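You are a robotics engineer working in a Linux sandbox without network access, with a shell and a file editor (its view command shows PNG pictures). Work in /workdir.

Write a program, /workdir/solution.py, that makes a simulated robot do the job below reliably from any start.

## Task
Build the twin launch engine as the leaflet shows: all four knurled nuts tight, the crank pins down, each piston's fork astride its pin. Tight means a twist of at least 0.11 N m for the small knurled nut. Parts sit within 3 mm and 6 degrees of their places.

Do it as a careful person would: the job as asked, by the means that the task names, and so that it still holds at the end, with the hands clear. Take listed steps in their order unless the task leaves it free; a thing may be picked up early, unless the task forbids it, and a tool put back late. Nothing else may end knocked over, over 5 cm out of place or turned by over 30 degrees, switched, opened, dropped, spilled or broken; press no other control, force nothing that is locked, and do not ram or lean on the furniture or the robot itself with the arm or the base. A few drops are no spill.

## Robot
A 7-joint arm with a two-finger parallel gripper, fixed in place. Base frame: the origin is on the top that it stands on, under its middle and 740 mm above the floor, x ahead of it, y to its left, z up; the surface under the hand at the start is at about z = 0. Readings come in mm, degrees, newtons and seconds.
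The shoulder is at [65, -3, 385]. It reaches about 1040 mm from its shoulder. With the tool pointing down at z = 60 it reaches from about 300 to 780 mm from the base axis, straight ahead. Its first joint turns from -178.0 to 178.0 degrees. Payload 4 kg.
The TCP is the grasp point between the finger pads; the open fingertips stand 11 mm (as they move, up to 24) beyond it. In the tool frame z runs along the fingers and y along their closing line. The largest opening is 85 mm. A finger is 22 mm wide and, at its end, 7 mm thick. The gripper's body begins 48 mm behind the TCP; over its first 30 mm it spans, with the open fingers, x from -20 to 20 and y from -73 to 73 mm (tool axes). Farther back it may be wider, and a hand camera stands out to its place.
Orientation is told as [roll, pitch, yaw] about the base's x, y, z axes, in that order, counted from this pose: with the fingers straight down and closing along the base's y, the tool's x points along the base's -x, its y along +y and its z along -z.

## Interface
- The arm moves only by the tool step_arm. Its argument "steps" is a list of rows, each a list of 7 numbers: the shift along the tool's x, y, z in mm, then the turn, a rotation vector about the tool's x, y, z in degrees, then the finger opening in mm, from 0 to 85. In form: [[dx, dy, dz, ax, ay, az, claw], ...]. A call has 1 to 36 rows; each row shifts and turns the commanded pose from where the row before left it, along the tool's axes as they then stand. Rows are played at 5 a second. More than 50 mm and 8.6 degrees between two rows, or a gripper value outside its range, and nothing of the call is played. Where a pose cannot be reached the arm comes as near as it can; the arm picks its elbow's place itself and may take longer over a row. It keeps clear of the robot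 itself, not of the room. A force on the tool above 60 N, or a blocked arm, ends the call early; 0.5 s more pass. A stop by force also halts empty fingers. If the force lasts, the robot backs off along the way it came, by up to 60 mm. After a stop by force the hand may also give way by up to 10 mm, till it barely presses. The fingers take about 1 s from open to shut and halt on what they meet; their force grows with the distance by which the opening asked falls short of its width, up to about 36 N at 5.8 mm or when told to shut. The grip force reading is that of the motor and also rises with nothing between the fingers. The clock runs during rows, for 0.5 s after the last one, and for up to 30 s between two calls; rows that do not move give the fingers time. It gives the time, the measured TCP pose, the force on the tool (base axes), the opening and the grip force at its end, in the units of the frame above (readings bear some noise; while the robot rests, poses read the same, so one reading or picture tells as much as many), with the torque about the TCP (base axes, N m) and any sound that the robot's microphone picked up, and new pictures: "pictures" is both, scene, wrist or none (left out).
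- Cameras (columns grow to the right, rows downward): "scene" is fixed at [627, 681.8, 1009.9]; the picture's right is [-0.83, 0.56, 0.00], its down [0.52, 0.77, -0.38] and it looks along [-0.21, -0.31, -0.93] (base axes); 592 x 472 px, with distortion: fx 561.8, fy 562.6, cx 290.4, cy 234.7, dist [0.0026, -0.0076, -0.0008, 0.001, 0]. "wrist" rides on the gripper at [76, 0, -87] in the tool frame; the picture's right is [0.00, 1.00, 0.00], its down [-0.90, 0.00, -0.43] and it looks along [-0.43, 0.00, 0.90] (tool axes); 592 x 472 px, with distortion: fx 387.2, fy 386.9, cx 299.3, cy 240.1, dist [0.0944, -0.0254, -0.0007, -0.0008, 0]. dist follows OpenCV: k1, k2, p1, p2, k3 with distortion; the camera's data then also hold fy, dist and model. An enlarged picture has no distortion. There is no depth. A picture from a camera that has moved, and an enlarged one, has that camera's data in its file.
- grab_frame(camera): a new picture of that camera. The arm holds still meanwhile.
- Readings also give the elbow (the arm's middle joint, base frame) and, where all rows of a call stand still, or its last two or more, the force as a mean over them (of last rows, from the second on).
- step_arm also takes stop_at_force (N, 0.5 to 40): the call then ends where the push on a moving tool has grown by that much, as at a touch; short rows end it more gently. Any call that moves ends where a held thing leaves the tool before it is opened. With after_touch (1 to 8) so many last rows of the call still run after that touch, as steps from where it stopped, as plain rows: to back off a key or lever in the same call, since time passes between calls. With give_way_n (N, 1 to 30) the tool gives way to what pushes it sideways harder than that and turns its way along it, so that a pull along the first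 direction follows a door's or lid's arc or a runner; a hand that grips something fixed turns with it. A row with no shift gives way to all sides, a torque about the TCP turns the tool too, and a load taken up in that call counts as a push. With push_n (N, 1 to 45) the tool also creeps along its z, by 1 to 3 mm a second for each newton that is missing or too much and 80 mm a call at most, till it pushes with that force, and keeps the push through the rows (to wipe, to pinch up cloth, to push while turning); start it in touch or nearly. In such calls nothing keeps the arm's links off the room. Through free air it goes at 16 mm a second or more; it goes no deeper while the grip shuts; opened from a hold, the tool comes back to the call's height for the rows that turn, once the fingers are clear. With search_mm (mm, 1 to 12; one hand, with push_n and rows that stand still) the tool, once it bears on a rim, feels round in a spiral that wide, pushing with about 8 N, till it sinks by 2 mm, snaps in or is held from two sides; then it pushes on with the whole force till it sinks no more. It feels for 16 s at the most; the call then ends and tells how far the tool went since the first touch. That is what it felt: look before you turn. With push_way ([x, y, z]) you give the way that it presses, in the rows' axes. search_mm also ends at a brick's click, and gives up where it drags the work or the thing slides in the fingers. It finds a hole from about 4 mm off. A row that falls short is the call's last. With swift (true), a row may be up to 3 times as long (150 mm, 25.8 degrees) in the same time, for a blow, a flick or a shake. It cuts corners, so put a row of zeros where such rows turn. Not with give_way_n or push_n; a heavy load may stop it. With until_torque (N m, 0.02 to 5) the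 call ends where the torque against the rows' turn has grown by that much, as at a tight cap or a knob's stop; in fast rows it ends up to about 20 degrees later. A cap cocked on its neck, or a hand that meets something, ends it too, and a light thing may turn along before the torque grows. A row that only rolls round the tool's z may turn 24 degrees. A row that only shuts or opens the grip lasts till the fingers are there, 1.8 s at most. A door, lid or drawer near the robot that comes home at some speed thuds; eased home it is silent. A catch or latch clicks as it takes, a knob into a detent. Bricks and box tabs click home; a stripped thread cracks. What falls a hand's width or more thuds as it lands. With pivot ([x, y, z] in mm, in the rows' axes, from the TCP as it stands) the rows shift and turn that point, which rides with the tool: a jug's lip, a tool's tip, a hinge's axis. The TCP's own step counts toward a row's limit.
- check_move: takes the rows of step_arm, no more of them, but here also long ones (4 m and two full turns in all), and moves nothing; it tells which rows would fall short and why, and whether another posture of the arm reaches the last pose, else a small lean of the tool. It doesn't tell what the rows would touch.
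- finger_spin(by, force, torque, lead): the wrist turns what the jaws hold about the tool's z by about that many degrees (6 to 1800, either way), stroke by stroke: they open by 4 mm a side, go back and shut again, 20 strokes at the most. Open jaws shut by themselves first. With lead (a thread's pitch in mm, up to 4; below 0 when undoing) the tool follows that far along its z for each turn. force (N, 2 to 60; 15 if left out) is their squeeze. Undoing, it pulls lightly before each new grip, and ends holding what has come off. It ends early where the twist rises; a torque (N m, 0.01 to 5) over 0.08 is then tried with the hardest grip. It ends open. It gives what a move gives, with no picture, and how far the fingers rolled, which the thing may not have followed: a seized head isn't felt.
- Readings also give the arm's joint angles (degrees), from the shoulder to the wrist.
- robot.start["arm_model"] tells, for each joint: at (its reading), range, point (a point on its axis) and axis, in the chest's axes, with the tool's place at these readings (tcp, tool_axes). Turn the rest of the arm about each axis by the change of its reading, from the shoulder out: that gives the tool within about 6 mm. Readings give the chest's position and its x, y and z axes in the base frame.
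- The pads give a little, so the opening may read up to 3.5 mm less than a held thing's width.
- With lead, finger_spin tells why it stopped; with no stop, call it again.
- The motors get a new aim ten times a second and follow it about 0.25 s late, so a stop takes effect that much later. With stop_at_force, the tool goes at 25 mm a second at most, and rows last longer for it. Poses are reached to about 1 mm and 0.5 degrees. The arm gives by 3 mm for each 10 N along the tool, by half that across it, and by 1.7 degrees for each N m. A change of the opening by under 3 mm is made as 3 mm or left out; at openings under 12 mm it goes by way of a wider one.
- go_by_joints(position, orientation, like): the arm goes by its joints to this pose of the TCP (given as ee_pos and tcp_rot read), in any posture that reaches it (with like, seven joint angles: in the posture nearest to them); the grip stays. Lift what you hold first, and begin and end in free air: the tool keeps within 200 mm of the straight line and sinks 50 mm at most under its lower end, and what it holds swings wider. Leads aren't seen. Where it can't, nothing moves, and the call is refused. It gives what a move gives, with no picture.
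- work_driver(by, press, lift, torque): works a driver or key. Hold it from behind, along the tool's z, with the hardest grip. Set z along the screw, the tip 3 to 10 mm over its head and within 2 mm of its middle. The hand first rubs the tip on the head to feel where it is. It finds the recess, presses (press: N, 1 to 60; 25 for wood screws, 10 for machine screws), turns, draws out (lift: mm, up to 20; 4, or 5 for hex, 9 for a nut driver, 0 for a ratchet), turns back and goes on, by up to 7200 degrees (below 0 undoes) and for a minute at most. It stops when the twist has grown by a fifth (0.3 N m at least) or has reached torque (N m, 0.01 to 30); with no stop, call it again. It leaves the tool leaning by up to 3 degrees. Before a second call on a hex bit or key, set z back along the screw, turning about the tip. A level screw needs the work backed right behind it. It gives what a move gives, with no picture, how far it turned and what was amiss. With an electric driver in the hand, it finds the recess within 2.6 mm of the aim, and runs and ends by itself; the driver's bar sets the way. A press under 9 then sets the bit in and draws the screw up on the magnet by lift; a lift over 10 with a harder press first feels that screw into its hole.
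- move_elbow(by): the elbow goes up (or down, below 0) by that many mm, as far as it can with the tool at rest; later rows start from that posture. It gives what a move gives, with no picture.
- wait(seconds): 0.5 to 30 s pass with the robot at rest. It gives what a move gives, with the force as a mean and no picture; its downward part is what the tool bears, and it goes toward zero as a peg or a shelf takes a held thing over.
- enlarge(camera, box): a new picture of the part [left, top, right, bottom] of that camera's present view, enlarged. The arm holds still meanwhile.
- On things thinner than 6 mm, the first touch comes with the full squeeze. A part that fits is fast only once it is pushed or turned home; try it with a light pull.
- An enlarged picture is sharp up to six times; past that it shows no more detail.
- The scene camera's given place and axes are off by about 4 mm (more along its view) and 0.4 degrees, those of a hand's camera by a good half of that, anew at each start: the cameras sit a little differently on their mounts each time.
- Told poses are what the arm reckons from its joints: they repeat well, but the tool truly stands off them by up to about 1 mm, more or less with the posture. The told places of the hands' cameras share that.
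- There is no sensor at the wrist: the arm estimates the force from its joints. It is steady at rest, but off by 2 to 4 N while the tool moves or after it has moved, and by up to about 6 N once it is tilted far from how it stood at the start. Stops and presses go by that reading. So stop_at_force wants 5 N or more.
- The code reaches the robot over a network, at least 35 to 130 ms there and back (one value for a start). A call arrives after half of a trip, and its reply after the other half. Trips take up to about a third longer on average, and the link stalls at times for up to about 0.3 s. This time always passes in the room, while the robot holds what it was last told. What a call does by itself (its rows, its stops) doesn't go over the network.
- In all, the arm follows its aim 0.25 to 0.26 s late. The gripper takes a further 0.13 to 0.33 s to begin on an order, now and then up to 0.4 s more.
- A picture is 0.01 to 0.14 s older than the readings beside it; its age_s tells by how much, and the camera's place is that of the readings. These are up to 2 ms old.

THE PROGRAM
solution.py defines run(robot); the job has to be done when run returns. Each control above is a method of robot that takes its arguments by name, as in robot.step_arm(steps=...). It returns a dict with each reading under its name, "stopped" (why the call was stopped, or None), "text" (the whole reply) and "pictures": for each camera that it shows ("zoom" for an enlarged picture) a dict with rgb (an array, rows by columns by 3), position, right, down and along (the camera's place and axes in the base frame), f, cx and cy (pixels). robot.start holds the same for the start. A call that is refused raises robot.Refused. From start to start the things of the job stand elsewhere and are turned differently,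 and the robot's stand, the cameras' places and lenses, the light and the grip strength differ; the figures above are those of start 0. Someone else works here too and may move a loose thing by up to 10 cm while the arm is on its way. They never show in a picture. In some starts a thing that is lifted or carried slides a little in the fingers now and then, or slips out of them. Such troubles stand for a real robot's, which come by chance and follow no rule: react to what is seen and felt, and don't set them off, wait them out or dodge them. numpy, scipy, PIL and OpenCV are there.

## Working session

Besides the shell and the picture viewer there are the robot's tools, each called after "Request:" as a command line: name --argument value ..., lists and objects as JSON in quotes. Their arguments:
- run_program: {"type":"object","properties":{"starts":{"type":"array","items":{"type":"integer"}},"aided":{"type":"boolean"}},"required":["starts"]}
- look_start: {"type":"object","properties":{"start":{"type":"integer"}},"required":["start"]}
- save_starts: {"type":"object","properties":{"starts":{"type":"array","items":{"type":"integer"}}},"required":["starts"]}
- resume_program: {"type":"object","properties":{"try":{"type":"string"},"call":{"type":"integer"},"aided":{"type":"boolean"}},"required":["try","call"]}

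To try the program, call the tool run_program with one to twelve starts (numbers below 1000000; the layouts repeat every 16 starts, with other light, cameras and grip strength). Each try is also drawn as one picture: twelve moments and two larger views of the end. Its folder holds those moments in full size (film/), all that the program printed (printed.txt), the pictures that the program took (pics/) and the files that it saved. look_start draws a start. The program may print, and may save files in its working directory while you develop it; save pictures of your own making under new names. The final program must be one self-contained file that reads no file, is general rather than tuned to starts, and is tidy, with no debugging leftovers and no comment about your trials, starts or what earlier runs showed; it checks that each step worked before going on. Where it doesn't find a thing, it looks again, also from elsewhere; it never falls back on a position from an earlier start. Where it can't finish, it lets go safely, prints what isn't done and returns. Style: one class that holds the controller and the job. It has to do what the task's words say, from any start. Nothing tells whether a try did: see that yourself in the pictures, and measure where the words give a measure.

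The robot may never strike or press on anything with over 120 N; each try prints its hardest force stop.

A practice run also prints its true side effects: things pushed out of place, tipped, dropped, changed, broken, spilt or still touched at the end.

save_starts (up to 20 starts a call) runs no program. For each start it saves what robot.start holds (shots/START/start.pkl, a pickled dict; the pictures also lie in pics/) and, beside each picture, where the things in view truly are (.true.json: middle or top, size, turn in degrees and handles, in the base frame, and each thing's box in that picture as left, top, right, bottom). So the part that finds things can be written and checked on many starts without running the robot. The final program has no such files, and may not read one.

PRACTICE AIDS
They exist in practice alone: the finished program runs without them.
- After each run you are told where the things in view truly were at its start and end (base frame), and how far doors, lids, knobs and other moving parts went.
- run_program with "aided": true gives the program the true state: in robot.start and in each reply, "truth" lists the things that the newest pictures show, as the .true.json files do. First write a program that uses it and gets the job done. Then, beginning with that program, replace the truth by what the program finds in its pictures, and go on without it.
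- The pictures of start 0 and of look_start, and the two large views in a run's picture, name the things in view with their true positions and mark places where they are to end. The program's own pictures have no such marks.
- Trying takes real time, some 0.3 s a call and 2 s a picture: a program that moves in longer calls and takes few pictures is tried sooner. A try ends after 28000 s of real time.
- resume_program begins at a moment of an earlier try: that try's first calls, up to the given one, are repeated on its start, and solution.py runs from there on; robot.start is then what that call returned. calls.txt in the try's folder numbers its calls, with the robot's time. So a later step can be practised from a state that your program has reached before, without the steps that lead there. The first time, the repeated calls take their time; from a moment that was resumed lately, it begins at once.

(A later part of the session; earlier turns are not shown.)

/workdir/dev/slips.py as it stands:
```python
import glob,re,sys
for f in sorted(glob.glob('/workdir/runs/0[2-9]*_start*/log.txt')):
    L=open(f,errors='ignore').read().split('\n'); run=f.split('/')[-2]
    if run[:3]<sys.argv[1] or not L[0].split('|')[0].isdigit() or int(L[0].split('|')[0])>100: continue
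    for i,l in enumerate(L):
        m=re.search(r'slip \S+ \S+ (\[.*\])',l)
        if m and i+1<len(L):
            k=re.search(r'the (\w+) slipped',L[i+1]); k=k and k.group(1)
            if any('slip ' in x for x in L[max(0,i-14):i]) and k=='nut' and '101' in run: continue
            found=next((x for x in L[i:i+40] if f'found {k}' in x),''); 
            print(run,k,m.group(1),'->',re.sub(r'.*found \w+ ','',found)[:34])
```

```bash
cd /workdir; cat src/70_job.py
```

```text
    # ------------------------------------------------------------ planning grips

    def standoff(self, thing, tool):
        """How far the tool backs off along itself till its fingertips are clear of a part."""
        return fingertip(20) + 12 - within(tool, carry(thing.pose, thing.shape.edges))[:, 2].min()

    def rate_pick(self, thing, tool, width):
        """The cost and the opening for taking a part at a tool pose, or None."""
        closed = hand_shape(round(width))
        least = self.hand_room(tool, width, thing)
        if least < 0.6 or distance(thing.shape, within(thing.pose, carry(tool, closed.probes))).min() < -0.9:
            return None
        reached = self.posture(tool)
        back = self.standoff(thing, tool)
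        if not reached or not self.posture(tool @ shift(0, 0, -back)) or not postures(shift(0, 0, 25) @ tool):
            return None
        options = []
        for spare in (12, 7, 4):
            opening = min(width + spare, FULL_OPENING)
            room = least
            for step in np.linspace(0, back, 2 + int(back / 12)):
                if room > 0.5:
                    room = min(room, self.hand_room(tool @ shift(0, 0, -step), opening))
            if room > 0.5:
                options.append((reached[0] + 2.5 / room, opening))
                if room > min(least, spare / 2) - 1:
                    break
        return min(options, default=None)

    def fitting(self, thing, seat, grasp, width, short=0.0):
        """The cost and the part's pose on the engine for the handiest way to fit what is so held, or None.

        The hand needs room till the part is at most so far short of its seat.
        """
        options = []
        back = -self.way_to(seat) * (seat.entries[0] + 12)
        poses = shift(0, 0, seat.proud) @ seat.pose @ PARTS[seat.kind].alike
        tools = self.bed.pose @ poses @ inverse(grasp)
        tilts, slants = tilt_of(tools), tilt_of(tools @ CAMERA)
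        for number in np.flatnonzero((tilts < tilts.min() + 5) & (slants < 58)):
            tool = shift(0, 0, short) @ tools[number]
            reached = self.posture(tool)
            if reached and self.posture(shift(*back) @ tool):
                room = self.hand_room(tool, width + 6, thing)
                for clear, spare in ((tool, 0), (shift(*back / 2) @ tool, 0), (shift(*back) @ tool, 0),
                                     (tool @ shift(0, 0, -20), 6)):
                    if room > 0.5:
                        room = min(room, self.hand_room(clear, width + spare, thing))
                if room > 0.5:
                    awkward = tilts[number] / 25 + (max(0, slants[number] - 30) / 25) ** 2 + abs(reached[1][6]) / 200
                    options.append((reached[0] + awkward + 1.5 / room, poses[number]))
        return min(options, key=lambda option: option[0], default=None)

    @staticmethod
    def restings(kind, grasp, width, rests=None):
        """Ways to set down what is so held: costs, and tool poses over the origin of a level top."""
        hand, options = hand_shape(round(min(width + 6, FULL_OPENING))), []
        for tool in [FINGERS_DOWN @ turn(Y, tilt) for tilt in range(-65, 66, 5)]:
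            points = carry(tool @ grasp, SHAPES[kind].edges)
            tool = shift(*-points.mean(0)[:2], -points[:, 2].min()) @ tool
            drop = max(0, 1.2 - (carry(tool, hand.probes)[:, 2] - hand.room).min())
            lean = lean_of(kind, tool @ grasp)
            options += [(cost + 1.5 * abs(lean - wanted) / spare + drop / 2 + tilt_of(tool) / 60,
                         shift(0, 0, drop) @ tool)
                        for wanted, spare, cost in rests or PARTS[kind].rests
                        if abs(lean - wanted) <= spare and drop < (9 if rests else 4)]
        return sorted(options, key=lambda option: option[0])

    def eased(self, thing, grip, tool, trials):
        """The room and the pose that random trials find near a cramped grip, which may end a little askew."""
        contact, tip, random = carry(tool, grip.contact), fingertip(grip.width), np.random.default_rng(0)
        axis, best = thing.pose[:3, 2], Record(room=-np.inf, tool=tool, width=grip.width, askew=0)
        for size in np.r_[0, np.geomspace(1, 0.15, trials)]:
            twist, (dx, dz) = random.normal(0, 9 * size, 3), random.normal(0, 2 * size, 2)
            trial = shift(*contact) @ turn(twist, 1) @ shift(*-contact) @ best.tool @ shift(dx, 0, dz)
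            x, _, z = within(trial, contact)
            askew = (abs(90 - angle_between(trial[:3, 1], axis)) if PARTS[thing.kind].round
                     else angle_between(trial[:3, 1], tool[:3, 1]))
            if abs(x) < 9 and grip.contact[2] - 3 < z < min(grip.contact[2] + 3, tip - 1.5) and askew * grip.width < 170:
                room = min(reach_left(trial) / 5, self.hand_room(trial, grip.width, thing),
                           self.hand_room(trial, grip.width + 5)) - askew / 25
                if room > best.room:
                    best = Record(room=room, tool=trial, width=grip.width, askew=askew)
        return best

    @staticmethod
    def choices(thing):
        """The grips on a part that are within reach and not too slanted, the plainest first."""
        part = PARTS[thing.kind]
        tools = thing.pose @ part.alike[:, None] @ np.array([grip.pose for grip in part.grips])
        priors = tilt_of(tools) / 30 + 3 * np.abs(tools[..., 2, 1]) + [grip.cost for grip in part.grips]
        usable = (tilt_of(tools) < 68) & (reach_left(tools) > 0)
        usable[1:, [grip.single for grip in part.grips]] = False
        return sorted((Record(prior=priors[alike, number], number=number, grip=part.grips[number], tool=tools[alike, number])
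                       for alike, number in np.argwhere(usable)), key=lambda choice: choice.prior)

    def best_grip(self, thing, seat, sequels):
        """The handiest of the grips that can put a part on a seat or, with no seat given, set it down.

        How each grip goes on from there is kept in sequels.
        """
        found = []
        for choice in self.choices(thing):
            grip, number = choice.grip, choice.number
            if choice.prior > min([plan.cost - 1 for plan in found] + [20]):
                break
            if number not in sequels:
                grasp = inverse(grip.pose)
                sequels[number] = (self.fitting(thing, seat, grasp, grip.width) if seat else
                                   next(iter(self.restings(thing.kind, grasp, grip.width)), None))
            least = sequels[number] and choice.prior + sequels[number][0]
            if sequels[number] and sum(plan.least < least + 0.5 for plan in found) < 40:
                rated = self.rate_pick(thing, choice.tool, grip.width)
                if rated:
                    found.append(Record(least=least, cost=least + rated[0], tool=choice.tool, width=grip.width,
                                        opening=rated[1], direct=seat is not None))
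        return min(found, key=lambda plan: plan.cost, default=None)

    def cramped_grip(self, thing):
        """Any grip that gets a part out of a tight spot."""
        choices = self.choices(thing)
        roomiest = sorted(choices[::1 + len(choices) // 400], key=lambda c: -self.eased(thing, c.grip, c.tool, 0).room)
        for plan in sorted((self.eased(thing, c.grip, c.tool, 500) for c in roomiest[:6]), key=lambda plan: -plan.room):
            rated = self.rate_pick(thing, plan.tool, plan.width)
            if rated:
                plan.cost, plan.opening, plan.direct = *rated, False
                return plan
        return None

    def plan(self, thing, seat):
        """The best grip on a part: one that can fit it on the seat, or else one that can set it down more handily."""
        return seat and self.best_grip(thing, seat, {}) or self.best_grip(thing, None, {}) or self.cramped_grip(thing)

    # ------------------------------------------------------------ taking and letting go

    def reach(self, goal):
        """Travels to a pose; one that it cannot get to is left out of the next plans."""
        if not self.travel(goal):
            self.barred.append(goal)
            raise InterruptedError("the arm found no free way")

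    def grip(self, thing, tool, width, opening):
        """Shuts the fingers on a part, at a tool pose that a last look corrects."""
        grip = inverse(thing.pose) @ tool
        back = shift(0, 0, -self.standoff(thing, tool))
        self.set_claw(opening)
        self.reach(tool @ back)
        view = self.snap_thing(thing, 6)
        seen = judge([view], thing.shape, thing.pose, self.others(thing), self.wood, leeway((3, 3, 0.01), 0.01), COARSE)
        log("  pre", seen.score, seen.colour, seen.pose[:3, 3] - thing.pose[:3, 3])
        if seen.worth < 0.17 or length(seen.pose[:3, 3] - thing.pose[:3, 3]) > 3:
            self.lose(thing, "is no longer where it was")
        goal = seen.pose @ grip @ inverse(view.tool) @ self.tool
        if self.move(goal, 5, stop_at_force=12):
            self.set_claw(0)
            self.width = width
            log("  closed", self.opening, width, self.reply["finger_force"])
            if self.grip_holds():
                self.held, self.grasp = thing, inverse(grip)
                return
            self.set_claw(opening)
        self.move(goal @ back)
        raise InterruptedError(f"the fingers did not get hold of the {thing.kind}")

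    def lift(self):
        """Lifts the held part clear of the holder or the place that it stood in."""
        thing = self.held
        stowed = self.room(carry(shift(0, 0, 12) @ thing.pose, thing.shape.points)).min() < 2
        if not self.move(shift(0, 0, 22 + 10 * stowed) @ self.aim, 3, stop_at_force=25):
            raise InterruptedError(f"the {thing.kind} is caught on something")
        self.look_in_hand()

    def look_in_hand(self):
        """Measures how the held part sits in the fingers, where it may have slid. Tells whether it could."""
        thing = self.held
        view = self.snap_thing(thing, 8)
        pads, tip = leeway((3, 0.3, 3), (0.6, 8, 0.6), view.tool[:3, :3]), shift(0, 0, fingertip(self.width) - 4)
        if thing.kind in ("piston", "pillar"):
            pads = pads + end_on(view, thing)
        slides = sorted(grid([0, -5, 5], [0, 5, 10], [0, -8, 8, -20, 20]), key=lambda slide: length(slide / (5, 5, 8)))
        best = None
        for x, z, angle in slides:
            start = view.tool @ tip @ shift(x, 0, z) @ turn(Y, angle) @ inverse(tip) @ self.grasp
            found = judge([view], thing.shape, start, self.others(thing), self.wood, pads, COARSE)
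            best = found if best is None or found.worth > 1.1 * best.worth else best
            if best.worth > 0.42:
                break
        grasp = inverse(view.tool) @ best.pose
        log("  hand", self.opening, best.score, best.colour, (x, z, angle), grasp[:3, 3] - self.grasp[:3, 3], turn_vector(grasp[:3, :3] @ self.grasp[:3, :3].T))
        if best.worth > 0.2:
            self.grasp = grasp
        thing.pose = view.tool @ self.grasp
        return best.worth > 0.2

    def let_go(self):
        """Opens the fingers and backs away from the part."""
        thing, self.held = self.held, None
        thing.pose = self.tool @ self.grasp
        spare = next((s for s in (14, 10) if self.hand_room(self.tool, self.width + s, thing) > 1), 6)
        self.set_claw(self.width + spare)
        self.move(self.aim @ shift(0, 0, -self.standoff(thing, self.aim)), 8)

    def parking(self, seat):
        """A tool pose for setting the held part down on the board, handy for its seat if one is given, or None."""
        thing, radius = self.held, self.held.shape.radius
        places = carry(self.kit, grid(np.arange(-340, 341, 15), np.arange(-160, 91, 15), [BOARD_TOP]))
        edge = -solid_distance(box("", 370, (-190, 120), 500), within(self.kit, places))
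        free = np.min([edge] + [distance(t.shape, within(t.pose, places + height * Z))
                                for t in self.others(thing) if t.kind != "board" for height in (5, 40)], 0)
        costs = (60 / np.maximum(free - 0.8 * radius, 1) + np.abs(length(places[:, :2] - SHOULDER[:2]) - 480) / 150
                 + length(places - self.tool[:3, 3]) / 600)
        if self.last_seen is not None:
            costs += 20 * (length((places - self.last_seen)[:, :2]) < 130)
        hold = thing.kind, self.grasp, self.width
        restings = (self.restings(*hold) or self.restings(*hold, ANY_REST))[:3]
        options = [(costs[place] + cost, shift(*places[place]) @ turn(Z, yaw) @ resting)
                   for place in np.argsort(costs)[:60:3] for cost, resting in restings for yaw in range(0, 360, 30)]
        rated, sequels = [], {}
        for cost, tool in sorted(options, key=lambda option: option[0]):
            reached = self.posture(tool)
            if (reached and self.room(carry(tool @ self.grasp, thing.shape.points) + 4 * Z).min() > 3
                    and min(self.hand_room(tool @ shift(0, 0, -back), self.width + 8) for back in (0, 20, 40)) > 0.5):
                lying = self.new_thing(thing.kind, tool @ self.grasp)
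                sequel = seat and seat.kind == thing.kind and self.best_grip(lying, seat, sequels)
                across, _, upright = np.abs(lying.pose[:3, 2] @ self.kit[:3, :3])
                rolls_off = PARTS[thing.kind].round * (upright < 0.7) * across * (within(self.kit, tool[:3, 3])[1] < -40)
                rated.append((cost + reached[0] + 3 * rolls_off + (sequel.cost if sequel else 12), tool))
            if len(rated) > 12:
                break
        return min(rated, key=lambda option: option[0], default=(0, None))[1]

    def set_down(self, seat=None):
        """Puts the held part on a free piece of the board."""
        tool, before, edges = self.parking(seat), self.grasp, self.held.shape.edges
        log("  park", tool is not None and within(self.kit, tool[:3, 3]), tool is not None and lean_of(self.held.kind, tool @ self.grasp))
        if tool is None:
            raise InterruptedError(f"there is no room to set the {self.held.kind} down")
        self.reach(shift(0, 0, 25) @ tool)
        self.look_in_hand()
        sunk = carry(tool @ before, edges)[:, 2].min() - carry(tool @ self.grasp, edges)[:, 2].min()
        if self.move(shift(0, 0, sunk + 4) @ tool, 6, stop_at_force=8):
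            self.move(shift(0, 0, sunk) @ tool, 1, stop_at_force=6)
        if self.tool[2, 3] > tool[2, 3] + sunk + 9:
            self.last_seen = tool[:3, 3]
            raise InterruptedError(f"something is in the way of the {self.held.kind}")
        self.let_go()

    # ------------------------------------------------------------ fitting

    def way_to(self, seat):
        return self.bed.pose[:3, :3] @ seat.way

    def engine_shape(self, things):
        """One shape, in the engine's frame, for some of the things that make up the engine."""
        return make_shape([Record(**{**vars(solid), "pose": inverse(self.bed.pose) @ thing.pose @ solid.pose})
< truncated lines 257-284 >
...rs, leeway((2, 2, 0.005), 0.01), (3, *FINE))
        log("  guide", found.score, found.extent, within(engine, found.pose[:3, 3]))
        if found.score < 0.22 or length(found.pose[:2, 3] - engine[:2, 3]) > 2.5:
            self.engine_lost = True
            raise InterruptedError("the engine is not where it was")
        return found.pose

    def line_up(self, seat, place):
        """The tool pose that puts the held part on its seat, going by what the camera sees of both."""
        if not self.look_in_hand():
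            raise InterruptedError(f"it cannot be seen how the {seat.kind} is held")
        pose = self.sight_engine(seat) @ place
        if PARTS[seat.kind].round:
            pose = nearest_alike(seat.kind, pose, self.held.pose)
        elif seat.kind == "crank":
            _, y, z = self.held.pose[:3, 2] @ pose[:3, :3]
            pose = pose @ turn(X, np.degrees(np.arctan2(-y, z)))
        return pose @ inverse(self.held.pose) @ self.tool

    def push(self, goal, way, depth, stride):
        """Pushes the held part on till it is depth before its place. Tells how far before its place it is."""
        for force in (7, 12):
            if self.move(shift(*-way * depth) @ goal, stride, stop_at_force=force):
                break
            log("  stop", within(goal, self.tool[:3, 3]), self.reply["ft_force"])
            if (goal[:3, 3] - self.tool[:3, 3]) @ way < max(depth, 0) + 1:
                break
        return (goal[:3, 3] - self.tool[:3, 3]) @ way

    def slide_on(self, seat, place, feel):
        """Takes the held part past its guides, feeling for them if need be. Tells whether it went home."""
        way, goal = self.way_to(seat), self.line_up(seat, place)
        for entry in seat.entries:
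            if self.push(goal, way, entry + 3, 4) > entry + 6:
                return False
            goal = self.line_up(seat, place)
            self.move(shift(*-way * (entry + 2)) @ goal, 2, stop_at_force=12)
            past = max(entry - 6, 1)
            if self.push(goal, way, past, 1.2) > past + 2.5:
                if not feel:
                    return False
                self.call("step_arm", steps=[[0] * 7] * 3, push_n=8, search_mm=3, push_way=(way @ self.tool[:3, :3]).tolist())
                self.aim = self.tool
                goal = shift(*way * ((goal[:3, 3] - self.tool[:3, 3]) @ way)) @ self.tool
        self.push(goal, way, 2, 2.5)
        short = self.push(goal, way, -3, 1)
        log("  home", seat.kind, short, within(goal, self.tool[:3, 3]), self.reply["ft_force"])
        return short < np.clip(entry / 3, 3.5, 6)

    def insert(self, seat, place):
        """Brings the held part to its seat and pushes it home, or else draws it back."""
        way, home = self.way_to(seat), False
        self.reach(shift(*-way * (seat.entries[0] + 12)) @ self.bed.pose @ place @ inverse(self.grasp))
        start = self.aim[:3, 3]
        self.former.append(self.new_thing(seat.kind, self.bed.pose @ place))
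        try:
            home = self.slide_on(seat, place, self.held.failures > 1)
        finally:
            if self.held and not home:
                self.move(shift(*way * ((start - self.aim[:3, 3]) @ way)) @ self.aim, 3, stop_at_force=25)
        if not home:
            raise InterruptedError(f"the {seat.kind} did not go home")

    def sight(self, thing):
        """A fit of a part close to the hand, which also tells where it is in the tool's frame."""
        view = self.snap_thing(thing, 7)
        found = judge([view], thing.shape, thing.pose, self.others(thing), self.wood, leeway(2, 3), COARSE)
        found.in_tool = inverse(view.tool) @ found.pose
        return found

    def turn_nut(self, angle, strokes):
        """Turns the nut between the fingers in strokes, following its thread."""
        rows = angle // 24
        stroke = ([[0, 0, 0, 0, 0, 0, 0]] + [[0, 0, 0.1 * (row % 2), 0, 0, 24, 0] for row in range(rows)]
                  + [[0, 0, 0, 0, 0, 0, self.claw]] + [[0, 0, 0, 0, 0, -24, self.claw]] * rows)
        if not self.call("step_arm", steps=stroke * strokes)["stopped"]:
            self.aim = self.aim @ shift(0, 0, 0.1 * (rows // 2) * strokes)

    def tighten(self, nut, seat):
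        """Runs a nut down its stud with the tool on the stud's axis, and tightens it."""
        hold = shift(0, 0, fingertip(17) - 1)
        tools = [shift(*nut.pose[:3, 3] + 18 * Z) @ hold @ turn(Z, yaw) @ FINGERS_DOWN for yaw in range(0, 360, 15)]
        upright = min(tools, key=lambda tool: abs(postures(tool)[0][1][6] - 96) if postures(tool) else np.inf)
        self.set_claw(26)
        self.reach(upright)
        tight, unwound = False, self.joints[6]
        for number in range(12):
            seen = self.sight(nut)
            height = seen.pose[2, 3] - seat.pose[2, 3]
            log("  nut", seen.score, height, seen.in_tool[:3, 3], self.reply["ft_force"])
            if seen.worth < 0.17:
                self.move(shift(0, 0, 18) @ self.aim)
                self.lose(nut, "is no longer on its stud")
            nut.pose = seen.pose
            if tight:
                break
            self.move(hold @ frame(carry(self.tool, seen.in_tool[:3, 3]), upright[:3, :3]), 5, stop_at_force=10)
            if height > 2.6 and number < 6:
                self.turn_nut(192, 2)
            else:
                tight = "twist" in str(self.call("finger_spin", by=800, lead=PITCH, torque=0.12)["stopped"])
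                self.aim = self.tool
                if tight:
                    self.turn_nut(72, 2)
                else:
                    self.move(self.aim @ turn(Z, (self.joints[6] - unwound) / 2))
            nut.pose[2, 3] = self.tool[2, 3] - hold[2, 3]
        self.move(shift(0, 0, 18) @ self.aim)
        if not tight or height > 3.5:
            raise InterruptedError("the nut did not get tight")
        nut.pose = self.bed.pose @ seat.pose

    def true_crank(self):
        """Slides and rolls the crank by its sleeve till it lies centred with its pins down."""
        crank, seat = self.fitted("crank")[0], SEATS[0]
        before, springback = 90, 0
        for _ in range(6):
            self.set_claw(FULL_OPENING)
            views = self.close_views(crank)
            engine = fit(views, self.bed.shape, self.bed.pose, self.others(self.bed), leeway((2, 2, 0.005), 0.01)).pose
            bearings = leeway((3, 0.01, 0.01), (20, 0.01, 0.01), engine[:3, :3])
            found = max((fit(views, crank.shape, engine @ seat.pose @ turn(X, roll), self.others(crank), bearings, COARSE)
                         for roll in range(0, 360, 30)), key=lambda result: result.score)
            place = inverse(engine @ seat.pose) @ found.pose
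            crank.pose = self.bed.pose @ seat.pose @ place
            slid, roll = place[0, 3], np.degrees(np.arctan2(place[2, 1], place[1, 1]))
            log("  crank", found.score, slid, roll)
            if found.score < 0.25:
                break
            if abs(slid) < 1 and abs(roll) < 3:
                return
            before, springback = roll, springback + 0.7 * roll * (abs(before) < 20 and abs(roll) < 20)
            half = np.clip((roll + springback) / 2, -30, 30)
            poses = [[self.bed.pose @ seat.pose @ shift(x, 0, 0) @ turn(X, lean) @ turn(Z, yaw) @ FINGERS_DOWN
                      @ shift(0, 0, 4 - fingertip(20)) for x, lean in ((slid, half), (0, -half))] for yaw in (0, 180)]
            poses = [pair for pair in poses if all(map(self.posture, pair))]
            if not poses:
                break
            first, last = min(poses, key=lambda pair: self.posture(pair[0])[0])
            self.grip(crank, first, 19.8, 32)
            pivot, steps = shift(0, 0, fingertip(20) - 4), 1 + int(abs(half) / 3)
            start = self.aim @ pivot
            for share in np.linspace(0, 1, steps + 1)[1:]:
                axis = self.bed.pose[:3, 0]
                self.move(frame(start[:3, 3] - share * slid * axis, (turn(axis, -2 * half * share) @ start)[:3, :3])
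                          @ inverse(pivot), 10)
            self.let_go()
        raise InterruptedError("the crank could not be set with its pins down")

    # ------------------------------------------------------------ the job

    def pick_out(self, seat):
        """A loose part for a seat, looked for if need be, and measured."""
        if not self.loose(seat.kind) or self.last_seen is not None:
            self.look_for_missing()
        if not self.loose(seat.kind):
            raise InterruptedError(f"no {seat.kind} was found")
        thing = min(self.loose(seat.kind), key=lambda t: (t.failures, length(t.pose[:3, 3] - self.kit[:3, 3])))
        self.set_claw(FULL_OPENING)
        self.inspect(thing)
        return thing

    def in_the_way(self, thing):
        """The nearest loose part, if one is near enough to keep the hand from a part; else None."""
        points = carry(thing.pose, thing.shape.points)
        gaps = [(distance(t.shape, within(t.pose, points)).min(), t) for t in self.loose() if t is not thing]
        gap, nearest = min(gaps, key=lambda pair: pair[0], default=(np.inf, None))
        return nearest if gap < 40 else None

    def fetch(self, thing, seat):
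        """Picks up a part for a seat, or else a part that is in its way. Tells whether the grip is meant to fit it."""
        plan = self.plan(thing, seat)
        log("plan", plan and (plan.cost, plan.direct, plan.width, plan.opening, angle_between(plan.tool[:3, 2], -Z)))
        thing.failures += 1
        other = plan is None and thing.failures > 1 and self.in_the_way(thing)
        if other:
            self.inspect(other)
            plan = self.plan(other, None)
            thing = other if plan else thing
        if plan is None:
            self.barred = []
            if thing.failures > 2:
                self.doubt(thing, "cannot be gripped where it lies")
            raise InterruptedError(f"the {thing.kind} cannot be gripped where it lies")
        self.grip(thing, plan.tool, plan.width, plan.opening)
        thing.failures = 0
        self.lift()
        return plan.direct

    def sits(self, thing, place, views, plainly=True):
        """Whether the pictures show a part at its place. One that shows only in part is held to less."""
        there, near = (judge(views, thing.shape, start, self.others(thing), self.wood, leeway(2, 3), reaches)
                       for start, reaches in ((place, FINE), (thing.pose, COARSE)))
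        best = there if there.worth > 0.88 * near.worth else near
        off, askew = misfit(thing.kind, best.pose, place)
        log("  sits", best.worth, best.colour, best.pose[:3, 3] - place[:3, 3], off, askew, there.worth, near.worth, best.extent)
        return off < 3.5 and (best.worth > 0.2 and (askew < 6 or thing.kind == "crank") if plainly else best.worth > 0.14)

    def fit_part(self, seat):
        """Puts a part on a seat, or at least sets it down so that it can be gripped more handily."""
        thing, place = self.held or self.pick_out(seat), shift(0, 0, seat.proud) @ seat.pose
        if not self.held:
            off, askew = misfit(seat.kind, thing.pose, self.bed.pose @ seat.pose)
            if off < 2 + seat.proud and askew < 5:
                thing.seat = seat
                return None
            if not self.fetch(thing, seat):
                return self.set_down(seat)
        if thing.kind != seat.kind:
            return self.set_down()
        thing.failures += 1
        hold = thing, seat, self.grasp, self.width
        chosen = thing.failures < 4 and (self.fitting(*hold) or self.fitting(*hold, seat.drop))
        if not chosen:
            thing.failures = 0
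            return self.set_down(seat)
        self.insert(seat, chosen[1])
        self.let_go()
        thing.failures = 0
        view = self.snap_thing(thing, 7)
        if not self.sits(thing, self.sight_engine(seat) @ place, [view]):
            self.set_claw(FULL_OPENING)
            if not self.sits(thing, self.bed.pose @ place, self.close_views(thing)):
                raise InterruptedError(f"the {seat.kind} does not sit right")
        thing.seat, thing.pose, self.barred = seat, self.bed.pose @ place, []

    def step(self, seat):
        """Works at a step of the leaflet. Tells whether it is done."""
        if self.engine_lost:
            self.find_engine()
        if not self.on_seat(seat):
            self.fit_part(seat)
        thing = self.on_seat(seat)
        if thing and seat.kind == "nut":
            self.tighten(thing, seat)
        if thing and seat.kind in ("crank", "wheel"):
            self.true_crank()
        return thing is not None

    def on_seat(self, seat):
        return next((thing for thing in self.things if thing.seat is seat), None)

    def attempt(self, action, *arguments):
        """Tries an action once. Tells whether it ran through and did not say that it is unfinished."""
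        try:
            return action(*arguments) is not False
        except (InterruptedError, self.robot.Refused) as trouble:
            log("TROUBLE", trouble)
            self.trouble = str(trouble)
            return False

    def persist(self, times, action, *arguments):
        return any(self.attempt(action, *arguments) for _ in range(times))

    def misplaced(self):
        """The fitted parts that a last look from three sides does not show on their seats."""
        views, points = [], np.vstack([carry(t.pose, t.shape.points) for t in self.things if t.seat])
        self.set_claw(FULL_OPENING)
        for _ in range(3):
            if self.look_at(points, 330, views):
                self.call("wait", seconds=0.5)
                views.append(self.snap(points))
        engine = fit(views, self.bed.shape, self.bed.pose, self.others(self.bed), leeway((2, 2, 0.005), 0.3), COARSE).pose
        return [t.kind for t in self.things if t.seat and not self.sits(t, engine @ t.seat.pose, views, False)]

    def stand_back(self):
        """Lets go of what is still held, on the board if it can, and takes the hand clear."""
        if self.held and not self.persist(3, lambda: self.set_down() if self.held else None):
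            self.move(shift(0, 0, -self.aim[2, 3]) @ self.aim, 5, stop_at_force=6)
            self.let_go()
        self.rise(400)

    def build(self):
        """Does the whole job, and prints what is not done."""
        undone = list(SEATS)
        if self.persist(3, self.find_kit) and self.persist(3, self.survey):
            while undone and self.persist(12, self.step, undone[0]):
                undone.pop(0)
        if undone:
            print(f"Not done, because {self.trouble}:", ", ".join(seat.kind for seat in undone))
        else:
            self.attempt(lambda: print("Out of place at the last look:", ", ".join(self.misplaced()) or "nothing"))
        self.persist(2, self.stand_back)


def run(robot):
    EngineBuilder(robot).build()
```

```bash
cd /workdir; cat src/50_arm.py; grep -h "leant" runs/0[3-5]*/log.txt | wc -l; grep -l "leant" runs/0[3-5]*/log.txt
```

```text
class EngineBuilder:
    """The controller and the job."""

    def __init__(self, robot):
        self.robot = robot
        self.take_in(robot.start)
        self.aim = self.tool
        self.claw = FULL_OPENING
        self.mount = np.eye(4)
        self.kit = self.bed = self.wood = self.held = self.grasp = self.width = None
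        self.things = [self.new_thing("stand", np.eye(4))]
        self.last_seen = None
        self.former, self.decoys, self.barred = [], [], []
        self.engine_lost, self.trouble = False, "it could not be gripped handily"

    @staticmethod
    def new_thing(kind, pose, shape=None):
        return Record(kind=kind, shape=shape or SHAPES[kind], pose=pose, seat=None, failures=0)

    def others(self, thing):
        return [other for other in self.things if other is not thing and other is not self.held]

    def loose(self, kind=None):
        return [t for t in self.things if t.kind in PARTS and t.seat is None and kind in (None, t.kind)]

    def fitted(self, kind):
        return [t for t in self.things if t.kind == kind and (t.seat or kind == "bed")]

    # ------------------------------------------------------------ the arm

    def take_in(self, reply):
        self.reply = reply
        axes = Rotation.from_euler("xyz", reply["tcp_rot"], degrees=True).as_matrix()
        self.tool = frame(reply["ee_pos"], axes) @ FINGERS_DOWN
        self.joints = np.array(reply["joint angles"], float)
        self.opening = float(reply["opening"])

    def call(self, control, **arguments):
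        """Calls a control of the robot. Losing the held part interrupts whatever was going on."""
        self.take_in(getattr(self.robot, control)(**arguments))
        if self.reply["stopped"]:
            self.aim = self.tool
        if self.held:
            self.held.pose = self.tool @ self.grasp
            if "left the tool" in self.reply["text"] or not self.grip_holds():
                log("  slip", self.opening, self.reply["finger_force"], within(self.kit, self.held.pose[:3, 3]))
                self.lose(self.held, "slipped out of the fingers")
        return self.reply

    def grip_holds(self):
        return -4.5 < self.opening - self.width < 3

    def rows_to(self, goal, stride):
        """Rows of step_arm for a straight move, and where they end: shifts go by tenths of a mm."""
        start = pose = self.aim
        way, swing = goal[:3, 3] - start[:3, 3], turn_vector(start[:3, :3].T @ goal[:3, :3])
        count = int(max(1, np.ceil(length(way) / stride), np.ceil(length(swing) / min(8, 1 + stride / 3))))
        rows = []
        for share in np.linspace(0, 1, count + 1)[1:]:
            step = np.round(within(pose, start[:3, 3] + share * way), 1)
            twist = np.round(turn_vector(pose[:3, :3].T @ (start @ turn(swing, share))[:3, :3]), 2)
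            rows.append([*step.tolist(), *twist.tolist(), self.claw])
            pose = pose @ shift(*step) @ turn(twist, 1)
        return rows, pose

    def move(self, goal, stride=20, **options):
        """Moves the tool straight to a pose. Tells whether it got there without a stop."""
        rows, end = self.rows_to(goal, stride)
        for first in range(0, len(rows), 36):
            reply = self.call("step_arm", steps=rows[first:first + 36], **options)
            if reply["stopped"] or "out of reach" in reply["text"]:
                self.aim = self.tool
                return False
        self.aim = end
        return True

    def set_claw(self, opening):
        self.claw = float(np.clip(opening, 0, FULL_OPENING))
        self.call("step_arm", steps=[[0, 0, 0, 0, 0, 0, self.claw]] * 3)

    def hand(self, tool):
        return self.new_thing("hand", tool, hand_shape(round(self.opening)))

    # ------------------------------------------------------------ room to move

    def room(self, points, skip=None, most=40.0):
        """Each point's distance from the mat, the walls and the known things."""
        result = np.minimum(points[:, 2], most)
        if self.kit is not None:
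            result = np.minimum(result, (WALLS - within(self.kit, points)[:, :2]).min(1))
        low, high = points.min(0) - most, points.max(0) + most
        for thing in self.others(skip):
            middle = carry(thing.pose, thing.shape.middle)
            if length(np.clip(middle, low, high) - middle) < thing.shape.radius:
                local = within(thing.pose, points)
                near = np.flatnonzero(solid_distance(thing.shape.bounds, local) < result)
                if len(near):
                    result[near] = np.minimum(result[near], distance(thing.shape, local[near]))
        return result

    def hand_room(self, tool, opening, skip=None):
        shape = hand_shape(round(min(opening, FULL_OPENING)))
        return (self.room(carry(tool, shape.probes), skip, 20.0) - shape.room).min()

    def arm_room(self, joints):
        """The room left around the arm, whose elbow and wrist stand out to both sides."""
        elbow, wrist, tool = arm_links(joints)
        rails = [np.linspace(carry(elbow, 45 * side * Y), wrist[:3, 3], 8) for side in BOTH]
        spine = np.vstack([np.linspace(SHOULDER, elbow[:3, 3], 9)[4:], *rails, carry(wrist, [-35 * Y, 35 * Y]),
                           carry(tool, [-270 * Z, -230 * Z])])
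        return self.room(spine, most=80.0).min() - 50

    def posture(self, tool):
        """The cost and the joint angles of the handiest posture for a pose, or None."""
        if any(length(tool[:3, 3] - pose[:3, 3]) < 30 and (tool * pose)[:3, :3].sum() > 2.95 for pose in self.barred):
            return None
        return next((found for found in postures(tool) if self.arm_room(found[1]) > 5), None)

    def load_points(self):
        """Points on the hand and on what it holds, in the tool's frame."""
        points = hand_shape(round(self.opening)).probes[::3]
        return np.vstack([points, carry(self.grasp, self.held.shape.points[::4])]) if self.held else points

    def line_is_clear(self, start, goal):
        """Whether a straight move keeps clear, or at least comes no nearer to things than its ends."""
        points, way = self.load_points(), goal[:3, 3] - start[:3, 3]
        rooms = [self.room(carry(start, points) + share * way, most=8.0).min()
                 for share in np.linspace(0, 1, 2 + int(length(way) / 15))]
        return min(rooms) > min(5, rooms[0] - 0.5, rooms[-1] - 0.5)

    def swing_is_clear(self, start, first, last):
        """Whether hand, load and arm keep well clear on a joint move from a tool pose."""
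        points, origin = self.load_points(), arm_links(first)[2][:3, 3]
        floor = 95 if length(arm_links(last)[2][:3, 3] - origin) > 90 else 30
        least = min(0, self.arm_room(first) - 2)
        for share in np.linspace(0, 1, 4 + int(np.abs(last - first).max() / 5)):
            joints = first + share * (last - first)
            placed = carry(arm_links(joints)[2], points) + (start[:3, 3] - origin) * (1 - share)
            if placed[:, 2].min() < floor or self.room(placed, most=16.0).min() < 15 or self.arm_room(joints) < least:
                return False
        return True

    def swing(self, goal, joints, halvings=4):
        """A joint move. One that the robot refuses as too wide is made in halves."""
        angles = Rotation.from_matrix((goal @ FINGERS_DOWN)[:3, :3]).as_euler("xyz", degrees=True)
        try:
            reply = self.call("go_by_joints", position=goal[:3, 3].tolist(), orientation=angles.tolist(),
                              like=joints.tolist())
        except self.robot.Refused:
            log("  ref", halvings, self.joints.round(), joints.round())
            half = (self.joints + joints) / 2
            return (halvings > 0 and self.swing_is_clear(self.tool, self.joints, joints)
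                    and self.swing(arm_links(half)[2], half, halvings - 1) and self.swing(goal, joints, halvings - 1))
        if reply["stopped"]:
            raise InterruptedError("the arm met something on its way")
        self.aim = goal
        return True

    def raised(self, tool, joints, height):
        """A pose lifted to a height, in, out or aside so that the arm neither folds nor meets things; and its joints."""
        inward, least = unit((SHOULDER - tool[:3, 3]) * (1, 1, 0)), min(0, self.arm_room(joints) - 2)
        for aside in (0, 70, -70) if tool[2, 3] < height - 5 else ():
            lifted = shift(*(aside * np.cross(Z, inward) + (height - tool[2, 3]) * Z)) @ tool
            paths = [np.linspace(tool, shift(*drawn * inward) @ lifted, 6) for drawn in (0, 30, -30, 60, -60, 100, -100, 150)]
            for path in sorted(paths, key=lambda path: max(440, reach_left(path).max()) // 8):
                near = min((q for _, q in postures(path[-1])), key=lambda q: length(q - joints), default=None)
                if near is not None and self.arm_room(near) > least and self.line_is_clear(tool, path[-1]):
                    return path[-1], near
        return tool, joints

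    def rise(self, height):
        self.move(self.raised(self.aim, self.joints, height)[0])

    def descend(self, goal):
        """Goes down to a pose. At a touch it goes back up, and notes the place as one to look at."""
        start = self.aim
        if self.move(goal, stop_at_force=15):
            return True
        self.last_seen = goal[:3, 3]
        self.move(start)
        return False

    def travel(self, goal):
        """Takes the tool to a pose in free air: up as far as needed, across, and down.

        Where no single joint move gets across, it goes by way of a posture high over the table.
        """
        final = self.posture(goal)
        routes = [(None, height) for height in (0, 120, 150, 180, 210, 250, 290, 340)]
        routes += itertools.product((0.5, 0, 1, None), (150, 250, 340, 420))
        refusals = 0
        for detour, height in routes if final else ():
            stops = [self.raised(self.aim, self.joints, height), self.raised(goal, final[1], height)]
            (up, first), (over, last) = stops
            if detour is not None:
                x, y, _ = (1 - detour) * up[:3, 3] + detour * over[:3, 3] - SHOULDER
                high = np.array([np.degrees(np.arctan2(y, x)), 15, 0, 85, 0, 75, (first[6] + last[6]) / 2])
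                stops.insert(1, (arm_links(high)[2], high))
            if all(self.swing_is_clear(*start, end[1]) for start, end in zip(stops, stops[1:])):
                if up is not self.aim and not self.move(up):
                    return False
                if all(self.swing_is_clear(self.tool, self.joints, q) and self.swing(tool, q) for tool, q in stops[1:]):
                    return over is goal or self.descend(goal)
                refusals += 1
                if refusals > 3:
                    break
        return False

    # ------------------------------------------------------------ looking

    def snap(self, points=None, camera="wrist"):
        """An enlarged picture that holds the points, or the camera's whole view."""
        lens = self.robot.start["pictures"][camera]
        size = np.array(lens["rgb"].shape[1::-1])
        low, high = np.zeros(2), size
        if points is not None:
            eye = Record(pose=self.tool @ CAMERA @ self.mount, f=lens["f"], centre=np.array([lens["cx"], lens["cy"]]))
            pixels = np.clip(project(eye, points), 0, size)
            half = size / 2 * np.clip(((np.ptp(pixels, axis=0) + 16) / size).max(), 1 / 6, 1)
            middle = np.clip((pixels.min(0) + pixels.max(0)) / 2, half, size - half)
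            low, high = middle - half, middle + half
        picture = self.robot.enlarge(camera=camera, box=[int(edge) for edge in (*low, *high)])["pictures"]["zoom"]
        if camera != "wrist":
            return make_view(picture)
        view = make_view(picture, self.mount)
        view.tool = view.told @ inverse(CAMERA)
        view.blockers = [self.hand(view.tool)]
        return view

    def snap_thing(self, thing, margin=5.0):
        """A picture of a thing, taken once the arm has come to rest."""
        self.call("wait", seconds=0.5)
        points = carry(thing.pose, thing.shape.edges)
        return self.snap(np.vstack([points + margin * side * way for side in BOTH for way in (X, Y)]))

    def eye_poses(self, eye, target, yaws=range(0, 360, 30)):
        """Tool poses, with their costs, that have the camera at a place and the target in its clear view."""
        outward = unit((eye - SHOULDER) * (1, 1, 0))
        for lean, yaw in itertools.product((0, 15, -15, 30, 45), yaws):
            camera = frame(eye, (turn(np.cross(outward, Z), lean) @ turn(Z, yaw) @ FINGERS_DOWN @ CAMERA)[:3, :3])
            right, down, along = within(camera, target)
            if along > 0 and abs(right) < 0.3 * along and -0.3 * along < down < 0.15 * along:
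                yield abs(lean) / 40 + np.hypot(right, down) / along, camera @ inverse(CAMERA)

    def go_to_best(self, options):
        """Travels to the handiest of some tool poses, each given with a cost of its own."""
        rated = []
        for cost, tool in sorted(options, key=lambda option: option[0]):
            reached = self.posture(tool)
            if reached and self.hand_room(tool, self.opening) > 12:
                rated.append((cost + reached[0] + np.abs(reached[1] - self.joints).max() / 300, tool))
            if len(rated) > 12:
                break
        return any(self.travel(tool) for _, tool in sorted(rated, key=lambda option: option[0])[:3])

    def look_from(self, eye, target, yaws=range(0, 360, 30)):
        return self.go_to_best(self.eye_poses(eye, target, yaws))

    def look_at(self, points, far, earlier=(), skip=None):
        """Brings the camera to where it sees the points well, and from a side unlike the earlier views'."""
        target, options = points.mean(0), []
        points = points[::1 + len(points) // 40]
        for slant, heading, extra in itertools.product((22, 38, 8), range(0, 360, 30), (0, 70)):
            way = carry(turn(Z, heading) @ turn(Y, slant), Z)
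            eye = target + (far + extra) * way
            unseen = blocked(Record(pose=shift(*eye), blockers=[]), points, self.others(skip)).mean()
            like = sum(max(0, 1 - angle_between(way, unit(view.pose[:3, 3] - target)) / 45) for view in earlier)
            options += [(cost + 5 * unseen + 5 * like + extra / 100 + abs(slant - 25) / 40, tool)
                        for cost, tool in self.eye_poses(eye, target, [heading + 180, heading + 90, heading - 90, heading])]
        return self.go_to_best(options)
33
runs/034_start22/log.txt
runs/039_start52/log.txt
runs/039_start60/log.txt
runs/045_start60/log.txt
runs/056_start97/log.txt
```

```bash
cd /workdir; cat src/10_head.py | sed -n 100,231p; python dev/slips.py 032 | tail -50
```

```text
    if solid.round:
        beyond = np.array([np.sqrt(local[0] ** 2 + local[1] ** 2) - solid.half[0], local[2] - solid.half[2]])
    else:
        beyond = local - solid.half[:, None]
    plain = np.sqrt((np.maximum(beyond, 0) ** 2).sum(0)) + np.minimum(beyond.max(0), 0)
    return np.maximum(plain, (beyond.sum(0) + solid.bevel) * 0.707) if solid.bevel > 0 else plain


def distance(shape, points):
    """Signed distance from a shape's surface."""
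    result = np.min([solid_distance(s, points) for s in shape.solids], 0)
    for hole in shape.holes:
        result = np.maximum(result, -solid_distance(hole, points))
    return result


def ray_span(solid, origins, ways, shrink):
    """Where rays enter and leave a solid; they miss where the first exceeds the second."""
    start, way = within(solid.pose, origins).T, (ways @ solid.pose[:3, :3]).T + 1e-9
    half = (solid.half - shrink)[:, None]
    a, b = (-half - start) / way, (half - start) / way
    low, high = np.minimum(a, b), np.maximum(a, b)
    if not solid.round:
        return low.max(0), high.min(0)
    square = way[0] ** 2 + way[1] ** 2
    middle = -(start[0] * way[0] + start[1] * way[1]) / square
    root = np.sqrt(np.maximum(middle ** 2 - (start[0] ** 2 + start[1] ** 2 - half[0] ** 2) / square, 0))
    return np.maximum(low[2], middle - root), np.minimum(high[2], middle + root)


def hidden(shape, points, eye, swell=0.0):
    """Which points the shape hides from the eye."""
    ways = eye - points
    far = length(ways)
    ways = ways / far[:, None]
    result = np.zeros(len(points), bool)
    low, high = ray_span(shape.bounds, points, ways, -swell - 0.1)
    near = np.flatnonzero(np.minimum(high, far) > np.maximum(low, 0))
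    if len(near):
        points, ways, far = points[near], ways[near], far[near]
        gaps = [ray_span(h, points, ways, swell - 0.15) for h in shape.holes]
        for solid in shape.solids:
            low, high = ray_span(solid, points, ways, 0.1 + solid.bevel / 2 - swell)
            low, high = np.maximum(low, 0), np.minimum(high, far)
            hit = high > low + 0.05
            for enter, leave in gaps:
                hit &= (enter > low + 0.9) | (leave < high - 0.9)
            result[near] |= hit
    return result


def spread(half, step):
    count = max(1, round(2 * half / step))
    return ((np.arange(count) + 0.5) / count * 2 - 1) * half


def ring(radius, step):
    angles = np.linspace(0.05, 2 * np.pi + 0.05, max(8, int(2 * np.pi * radius / step)), endpoint=False)
    return np.c_[np.cos(angles), np.sin(angles), 0 * angles]


def solid_edges(solid, step):
    """Points on a solid's sharp edges, and the edges' directions."""
    half, bevel, found = solid.half, solid.bevel, []
    if solid.round:
        rims = {(half[0] - bevel, half[2]), (half[0], half[2] - abs(bevel))}
        for (radius, height), side in itertools.product(sorted(rims), BOTH):
            out = ring(radius, step)
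            found.append((out * radius + side * height * Z, np.cross(Z, out)))
    else:
        for axis, a, b in itertools.product(range(3), BOTH, BOTH):
            points = np.roll(grid(spread(half[axis], step) / half[axis], [a], [b]), axis, 1) * half
            found.append((points, np.tile(np.eye(3)[axis], (len(points), 1))))
    points, ways = map(np.vstack, zip(*found))
    return carry(solid.pose, points), ways @ solid.pose[:3, :3].T


def solid_skin(solid, step):
    """Points spread over a solid's faces."""
    half = solid.half
    if solid.round:
        found = [ring(half[0], step) * half[0] + z * Z for z in spread(half[2], step)]
        found += [ring(r, step) * r + side * half[2] * Z for side in BOTH
                  for r in spread(half[0] / 2, step) + half[0] / 2]
    else:
        found = [grid(*[[-h, h] if i == axis else spread(h, step) for i, h in enumerate(half)])
                 for axis in range(3)]
    return carry(solid.pose, np.vstack(found))


def make_shape(items, step=1.0):
    """A body of solids and holes, with the samples that sight and clearance checks need."""
    shape = Record(solids=[s for s in items if s.colour != "hole"],
                   holes=[s for s in items if s.colour == "hole"], step=step)
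    points, ways = map(np.vstack, zip(*[solid_edges(s, step) for s in items]))
    keep = distance(shape, points) > -0.12
    keep &= np.min([solid_distance(s, points) for s in shape.solids], 0) < 0.12
    keep &= distance(shape, points) < 0.12
    shape.edges, shape.ways = points[keep], ways[keep]
    shape.flanks = np.array([[*carry(s.pose, z * Z), *(side * s.pose[:3, 2]), s.half[0]]
                             for s in shape.solids if s.round for side in BOTH
                             for z in spread(s.half[2] - s.bevel, step)]).reshape(-1, 7)
    skins = [solid_skin(s, 2.5 * step) for s in shape.solids]
    colours = np.concatenate([[s.colour] * len(p) for s, p in zip(shape.solids, skins)])
    keep = np.abs(distance(shape, np.vstack(skins))) < 0.1
    shape.skin, shape.colours = np.vstack(skins)[keep], colours[keep]
    shape.normals = unit(np.transpose([distance(shape, shape.skin + way) - distance(shape, shape.skin - way)
                                       for way in 0.1 * np.eye(3)]))
    shape.points = np.vstack([shape.skin, shape.edges[::2]])
    shape.bounds = box("", *zip(shape.edges.min(0), shape.edges.max(0)))
    shape.middle = shape.bounds.pose[:3, 3]
    shape.radius = length(shape.edges - shape.middle).max()
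    return shape


def outline(shape, eyes, every=1):
    """Edge and contour points, their directions and whether they show, for each of the eyes."""
    eyes = np.reshape(eyes, (-1, 1, 3))
    flanks = shape.flanks[::every | 1]
    centre, axis, radius = flanks[:, :3], flanks[:, 3:6], flanks[:, 6:]
    away = eyes - centre
    away -= axis * (away * axis).sum(-1, keepdims=True)
    sine = np.minimum(radius / (length(away)[..., None] + 1e-9), 1)
    away = unit(away)
    contour = centre + radius * (sine * away + np.sqrt(1 - sine ** 2) * np.cross(axis, away))
    edges = shape.edges[::every | 1]
    points = np.concatenate([np.broadcast_to(edges, (len(eyes), *edges.shape)), contour], 1)
    shows = ~hidden(shape, points.reshape(-1, 3), np.repeat(eyes[:, 0], points.shape[1], 0))
    shows = shows.reshape(points.shape[:2])
    shows[:, len(edges):] &= sine[..., 0] < 0.9
    return points, np.vstack([shape.ways[::every | 1], axis]), shows

034_start16 crank [1.45 2.34 117.5] -> 
034_start27 nut [-314.0 -172.2 128.2] -> [-314.5 -171.1 19.21] 1.32 0.64 0.
034_start27 piston [195.8 48.9 26.8] -> [195.5 49.4 86.3] 0.08 0.48 0.85
034_start30 crank [-0.47 -3.33 133.1] -> [19.84 -8.16 62.6] 108.46 0.32 0.5
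036_start37 crank [-13.07 -139.0 133.1] -> [1.18 -140.6 30.8] 89.87 0.45 0.87
036_start38 keep [-344.4 -66.0 38.3] -> [-344.5 -66.2 18.96] 4.56 0.60 0.4
036_start45 cylinder [239.2 14.18 123.1] -> [241.3 10.62 37.5] 0.08 0.60 0.87
036_start45 cylinder [157.3 10.59 125.0] -> [162.1 5.47 37.5] 0.06 0.61 0.80
036_start45 head [197.3 106.0 126.6] -> [198.5 108.3 22.0] 0.38 0.56 0.79
039_start58 head [382.2 -99.1 171.8] -> [391.5 -97.2 11.01] 0.48 0.55 0.92
039_start60 pillar [-156.1 -43.6 83.4] -> [-155.8 -43.3 61.2] 0.19 0.50 1.00
039_start60 platform [-261.6 57.0 167.9] -> [-261.5 56.5 24.5] 0.22 0.64 0.93
039_start60 head [147.6 -62.3 25.1] -> [148.1 -63.6 22.3] 0.28 0.49 0.84
047_start67 cylinder [302.7 -137.8 113.1] -> [305.1 -137.3 37.2] 0.12 0.56 0.97
047_start67 cylinder [305.3 -137.5 133.0] -> [304.8 -137.9 37.1] 0.02 0.62 0.95
047_start67 head [98.0 -28.1 251.8] -> [-23.6 -0.34 183.7] 0.35 0.43 0.86
047_start74 platform [-262.0 57.8 44.9] -> [-262.4 57.1 24.4] 0.03 0.77 0.99
047_start74 piston [193.0 48.9 36.0] -> [194.8 49.4 86.9] 0.26 0.57 0.74
052_start77 piston [189.8 -22.4 265.3] -> [164.3 60.5 22.3] 88.31 0.42 0.81
052_start81 keep [-266.3 -76.0 130.4] -> [-265.3 -75.3 20.9] 0.59 0.48 0.91
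052_start81 pillar [-156.8 -43.1 163.9] -> [-155.8 -42.8 61.4] 0.28 0.58 1.00
052_start89 platform [-140.8 19.27 159.0] -> [-156.2 23.5 16.75] 0.14 0.68 0.95
052_start89 platform [275.6 -70.4 162.3] -> [278.4 -72.5 16.79] 0.34 0.71 0.99
052_start89 cylinder [267.8 -28.6 136.0] -> [259.4 -57.1 30.7] 90.22 0.59 0.91
052_start92 pillar [-202.2 -91.2 202.1] -> [-203.5 -92.6 61.4] 0.18 0.58 1.00
055_start101 nut [62.2 20.3 101.7] -> [61.7 21.2 84.7] 0.90 0.59 0.96
055_start93 pillar [-118.2 -59.3 166.8] -> [-89.4 -73.7 19.04] 89.84 0.53 1.0
055_start93 pillar [257.4 -107.4 43.0] -> 
055_start95 keep [-375.2 -171.2 215.2] -> [-371.9 -170.6 17.57] 20.05 0.56 0
055_start95 pillar [-155.6 -93.4 153.6] -> [-361.2 -221.7 12.66] 84.77 0.31 1
055_start95 pillar [-203.7 -43.1 137.5] -> [-173.6 -94.3 18.09] 89.45 0.46 1.
055_start96 nut [-243.1 -24.8 36.1] -> [-239.3 -23.9 17.97] 0.15 0.66 0.8
055_start96 nut [-364.5 -122.2 111.4] -> [-366.0 -115.1 18.06] 0.52 0.67 0.
055_start96 pillar [-203.6 -42.5 82.0] -> [-202.3 -42.5 60.6] 0.34 0.57 1.00
055_start96 head [350.5 -173.0 170.9] -> [348.8 -174.3 22.1] 0.45 0.53 0.83
```

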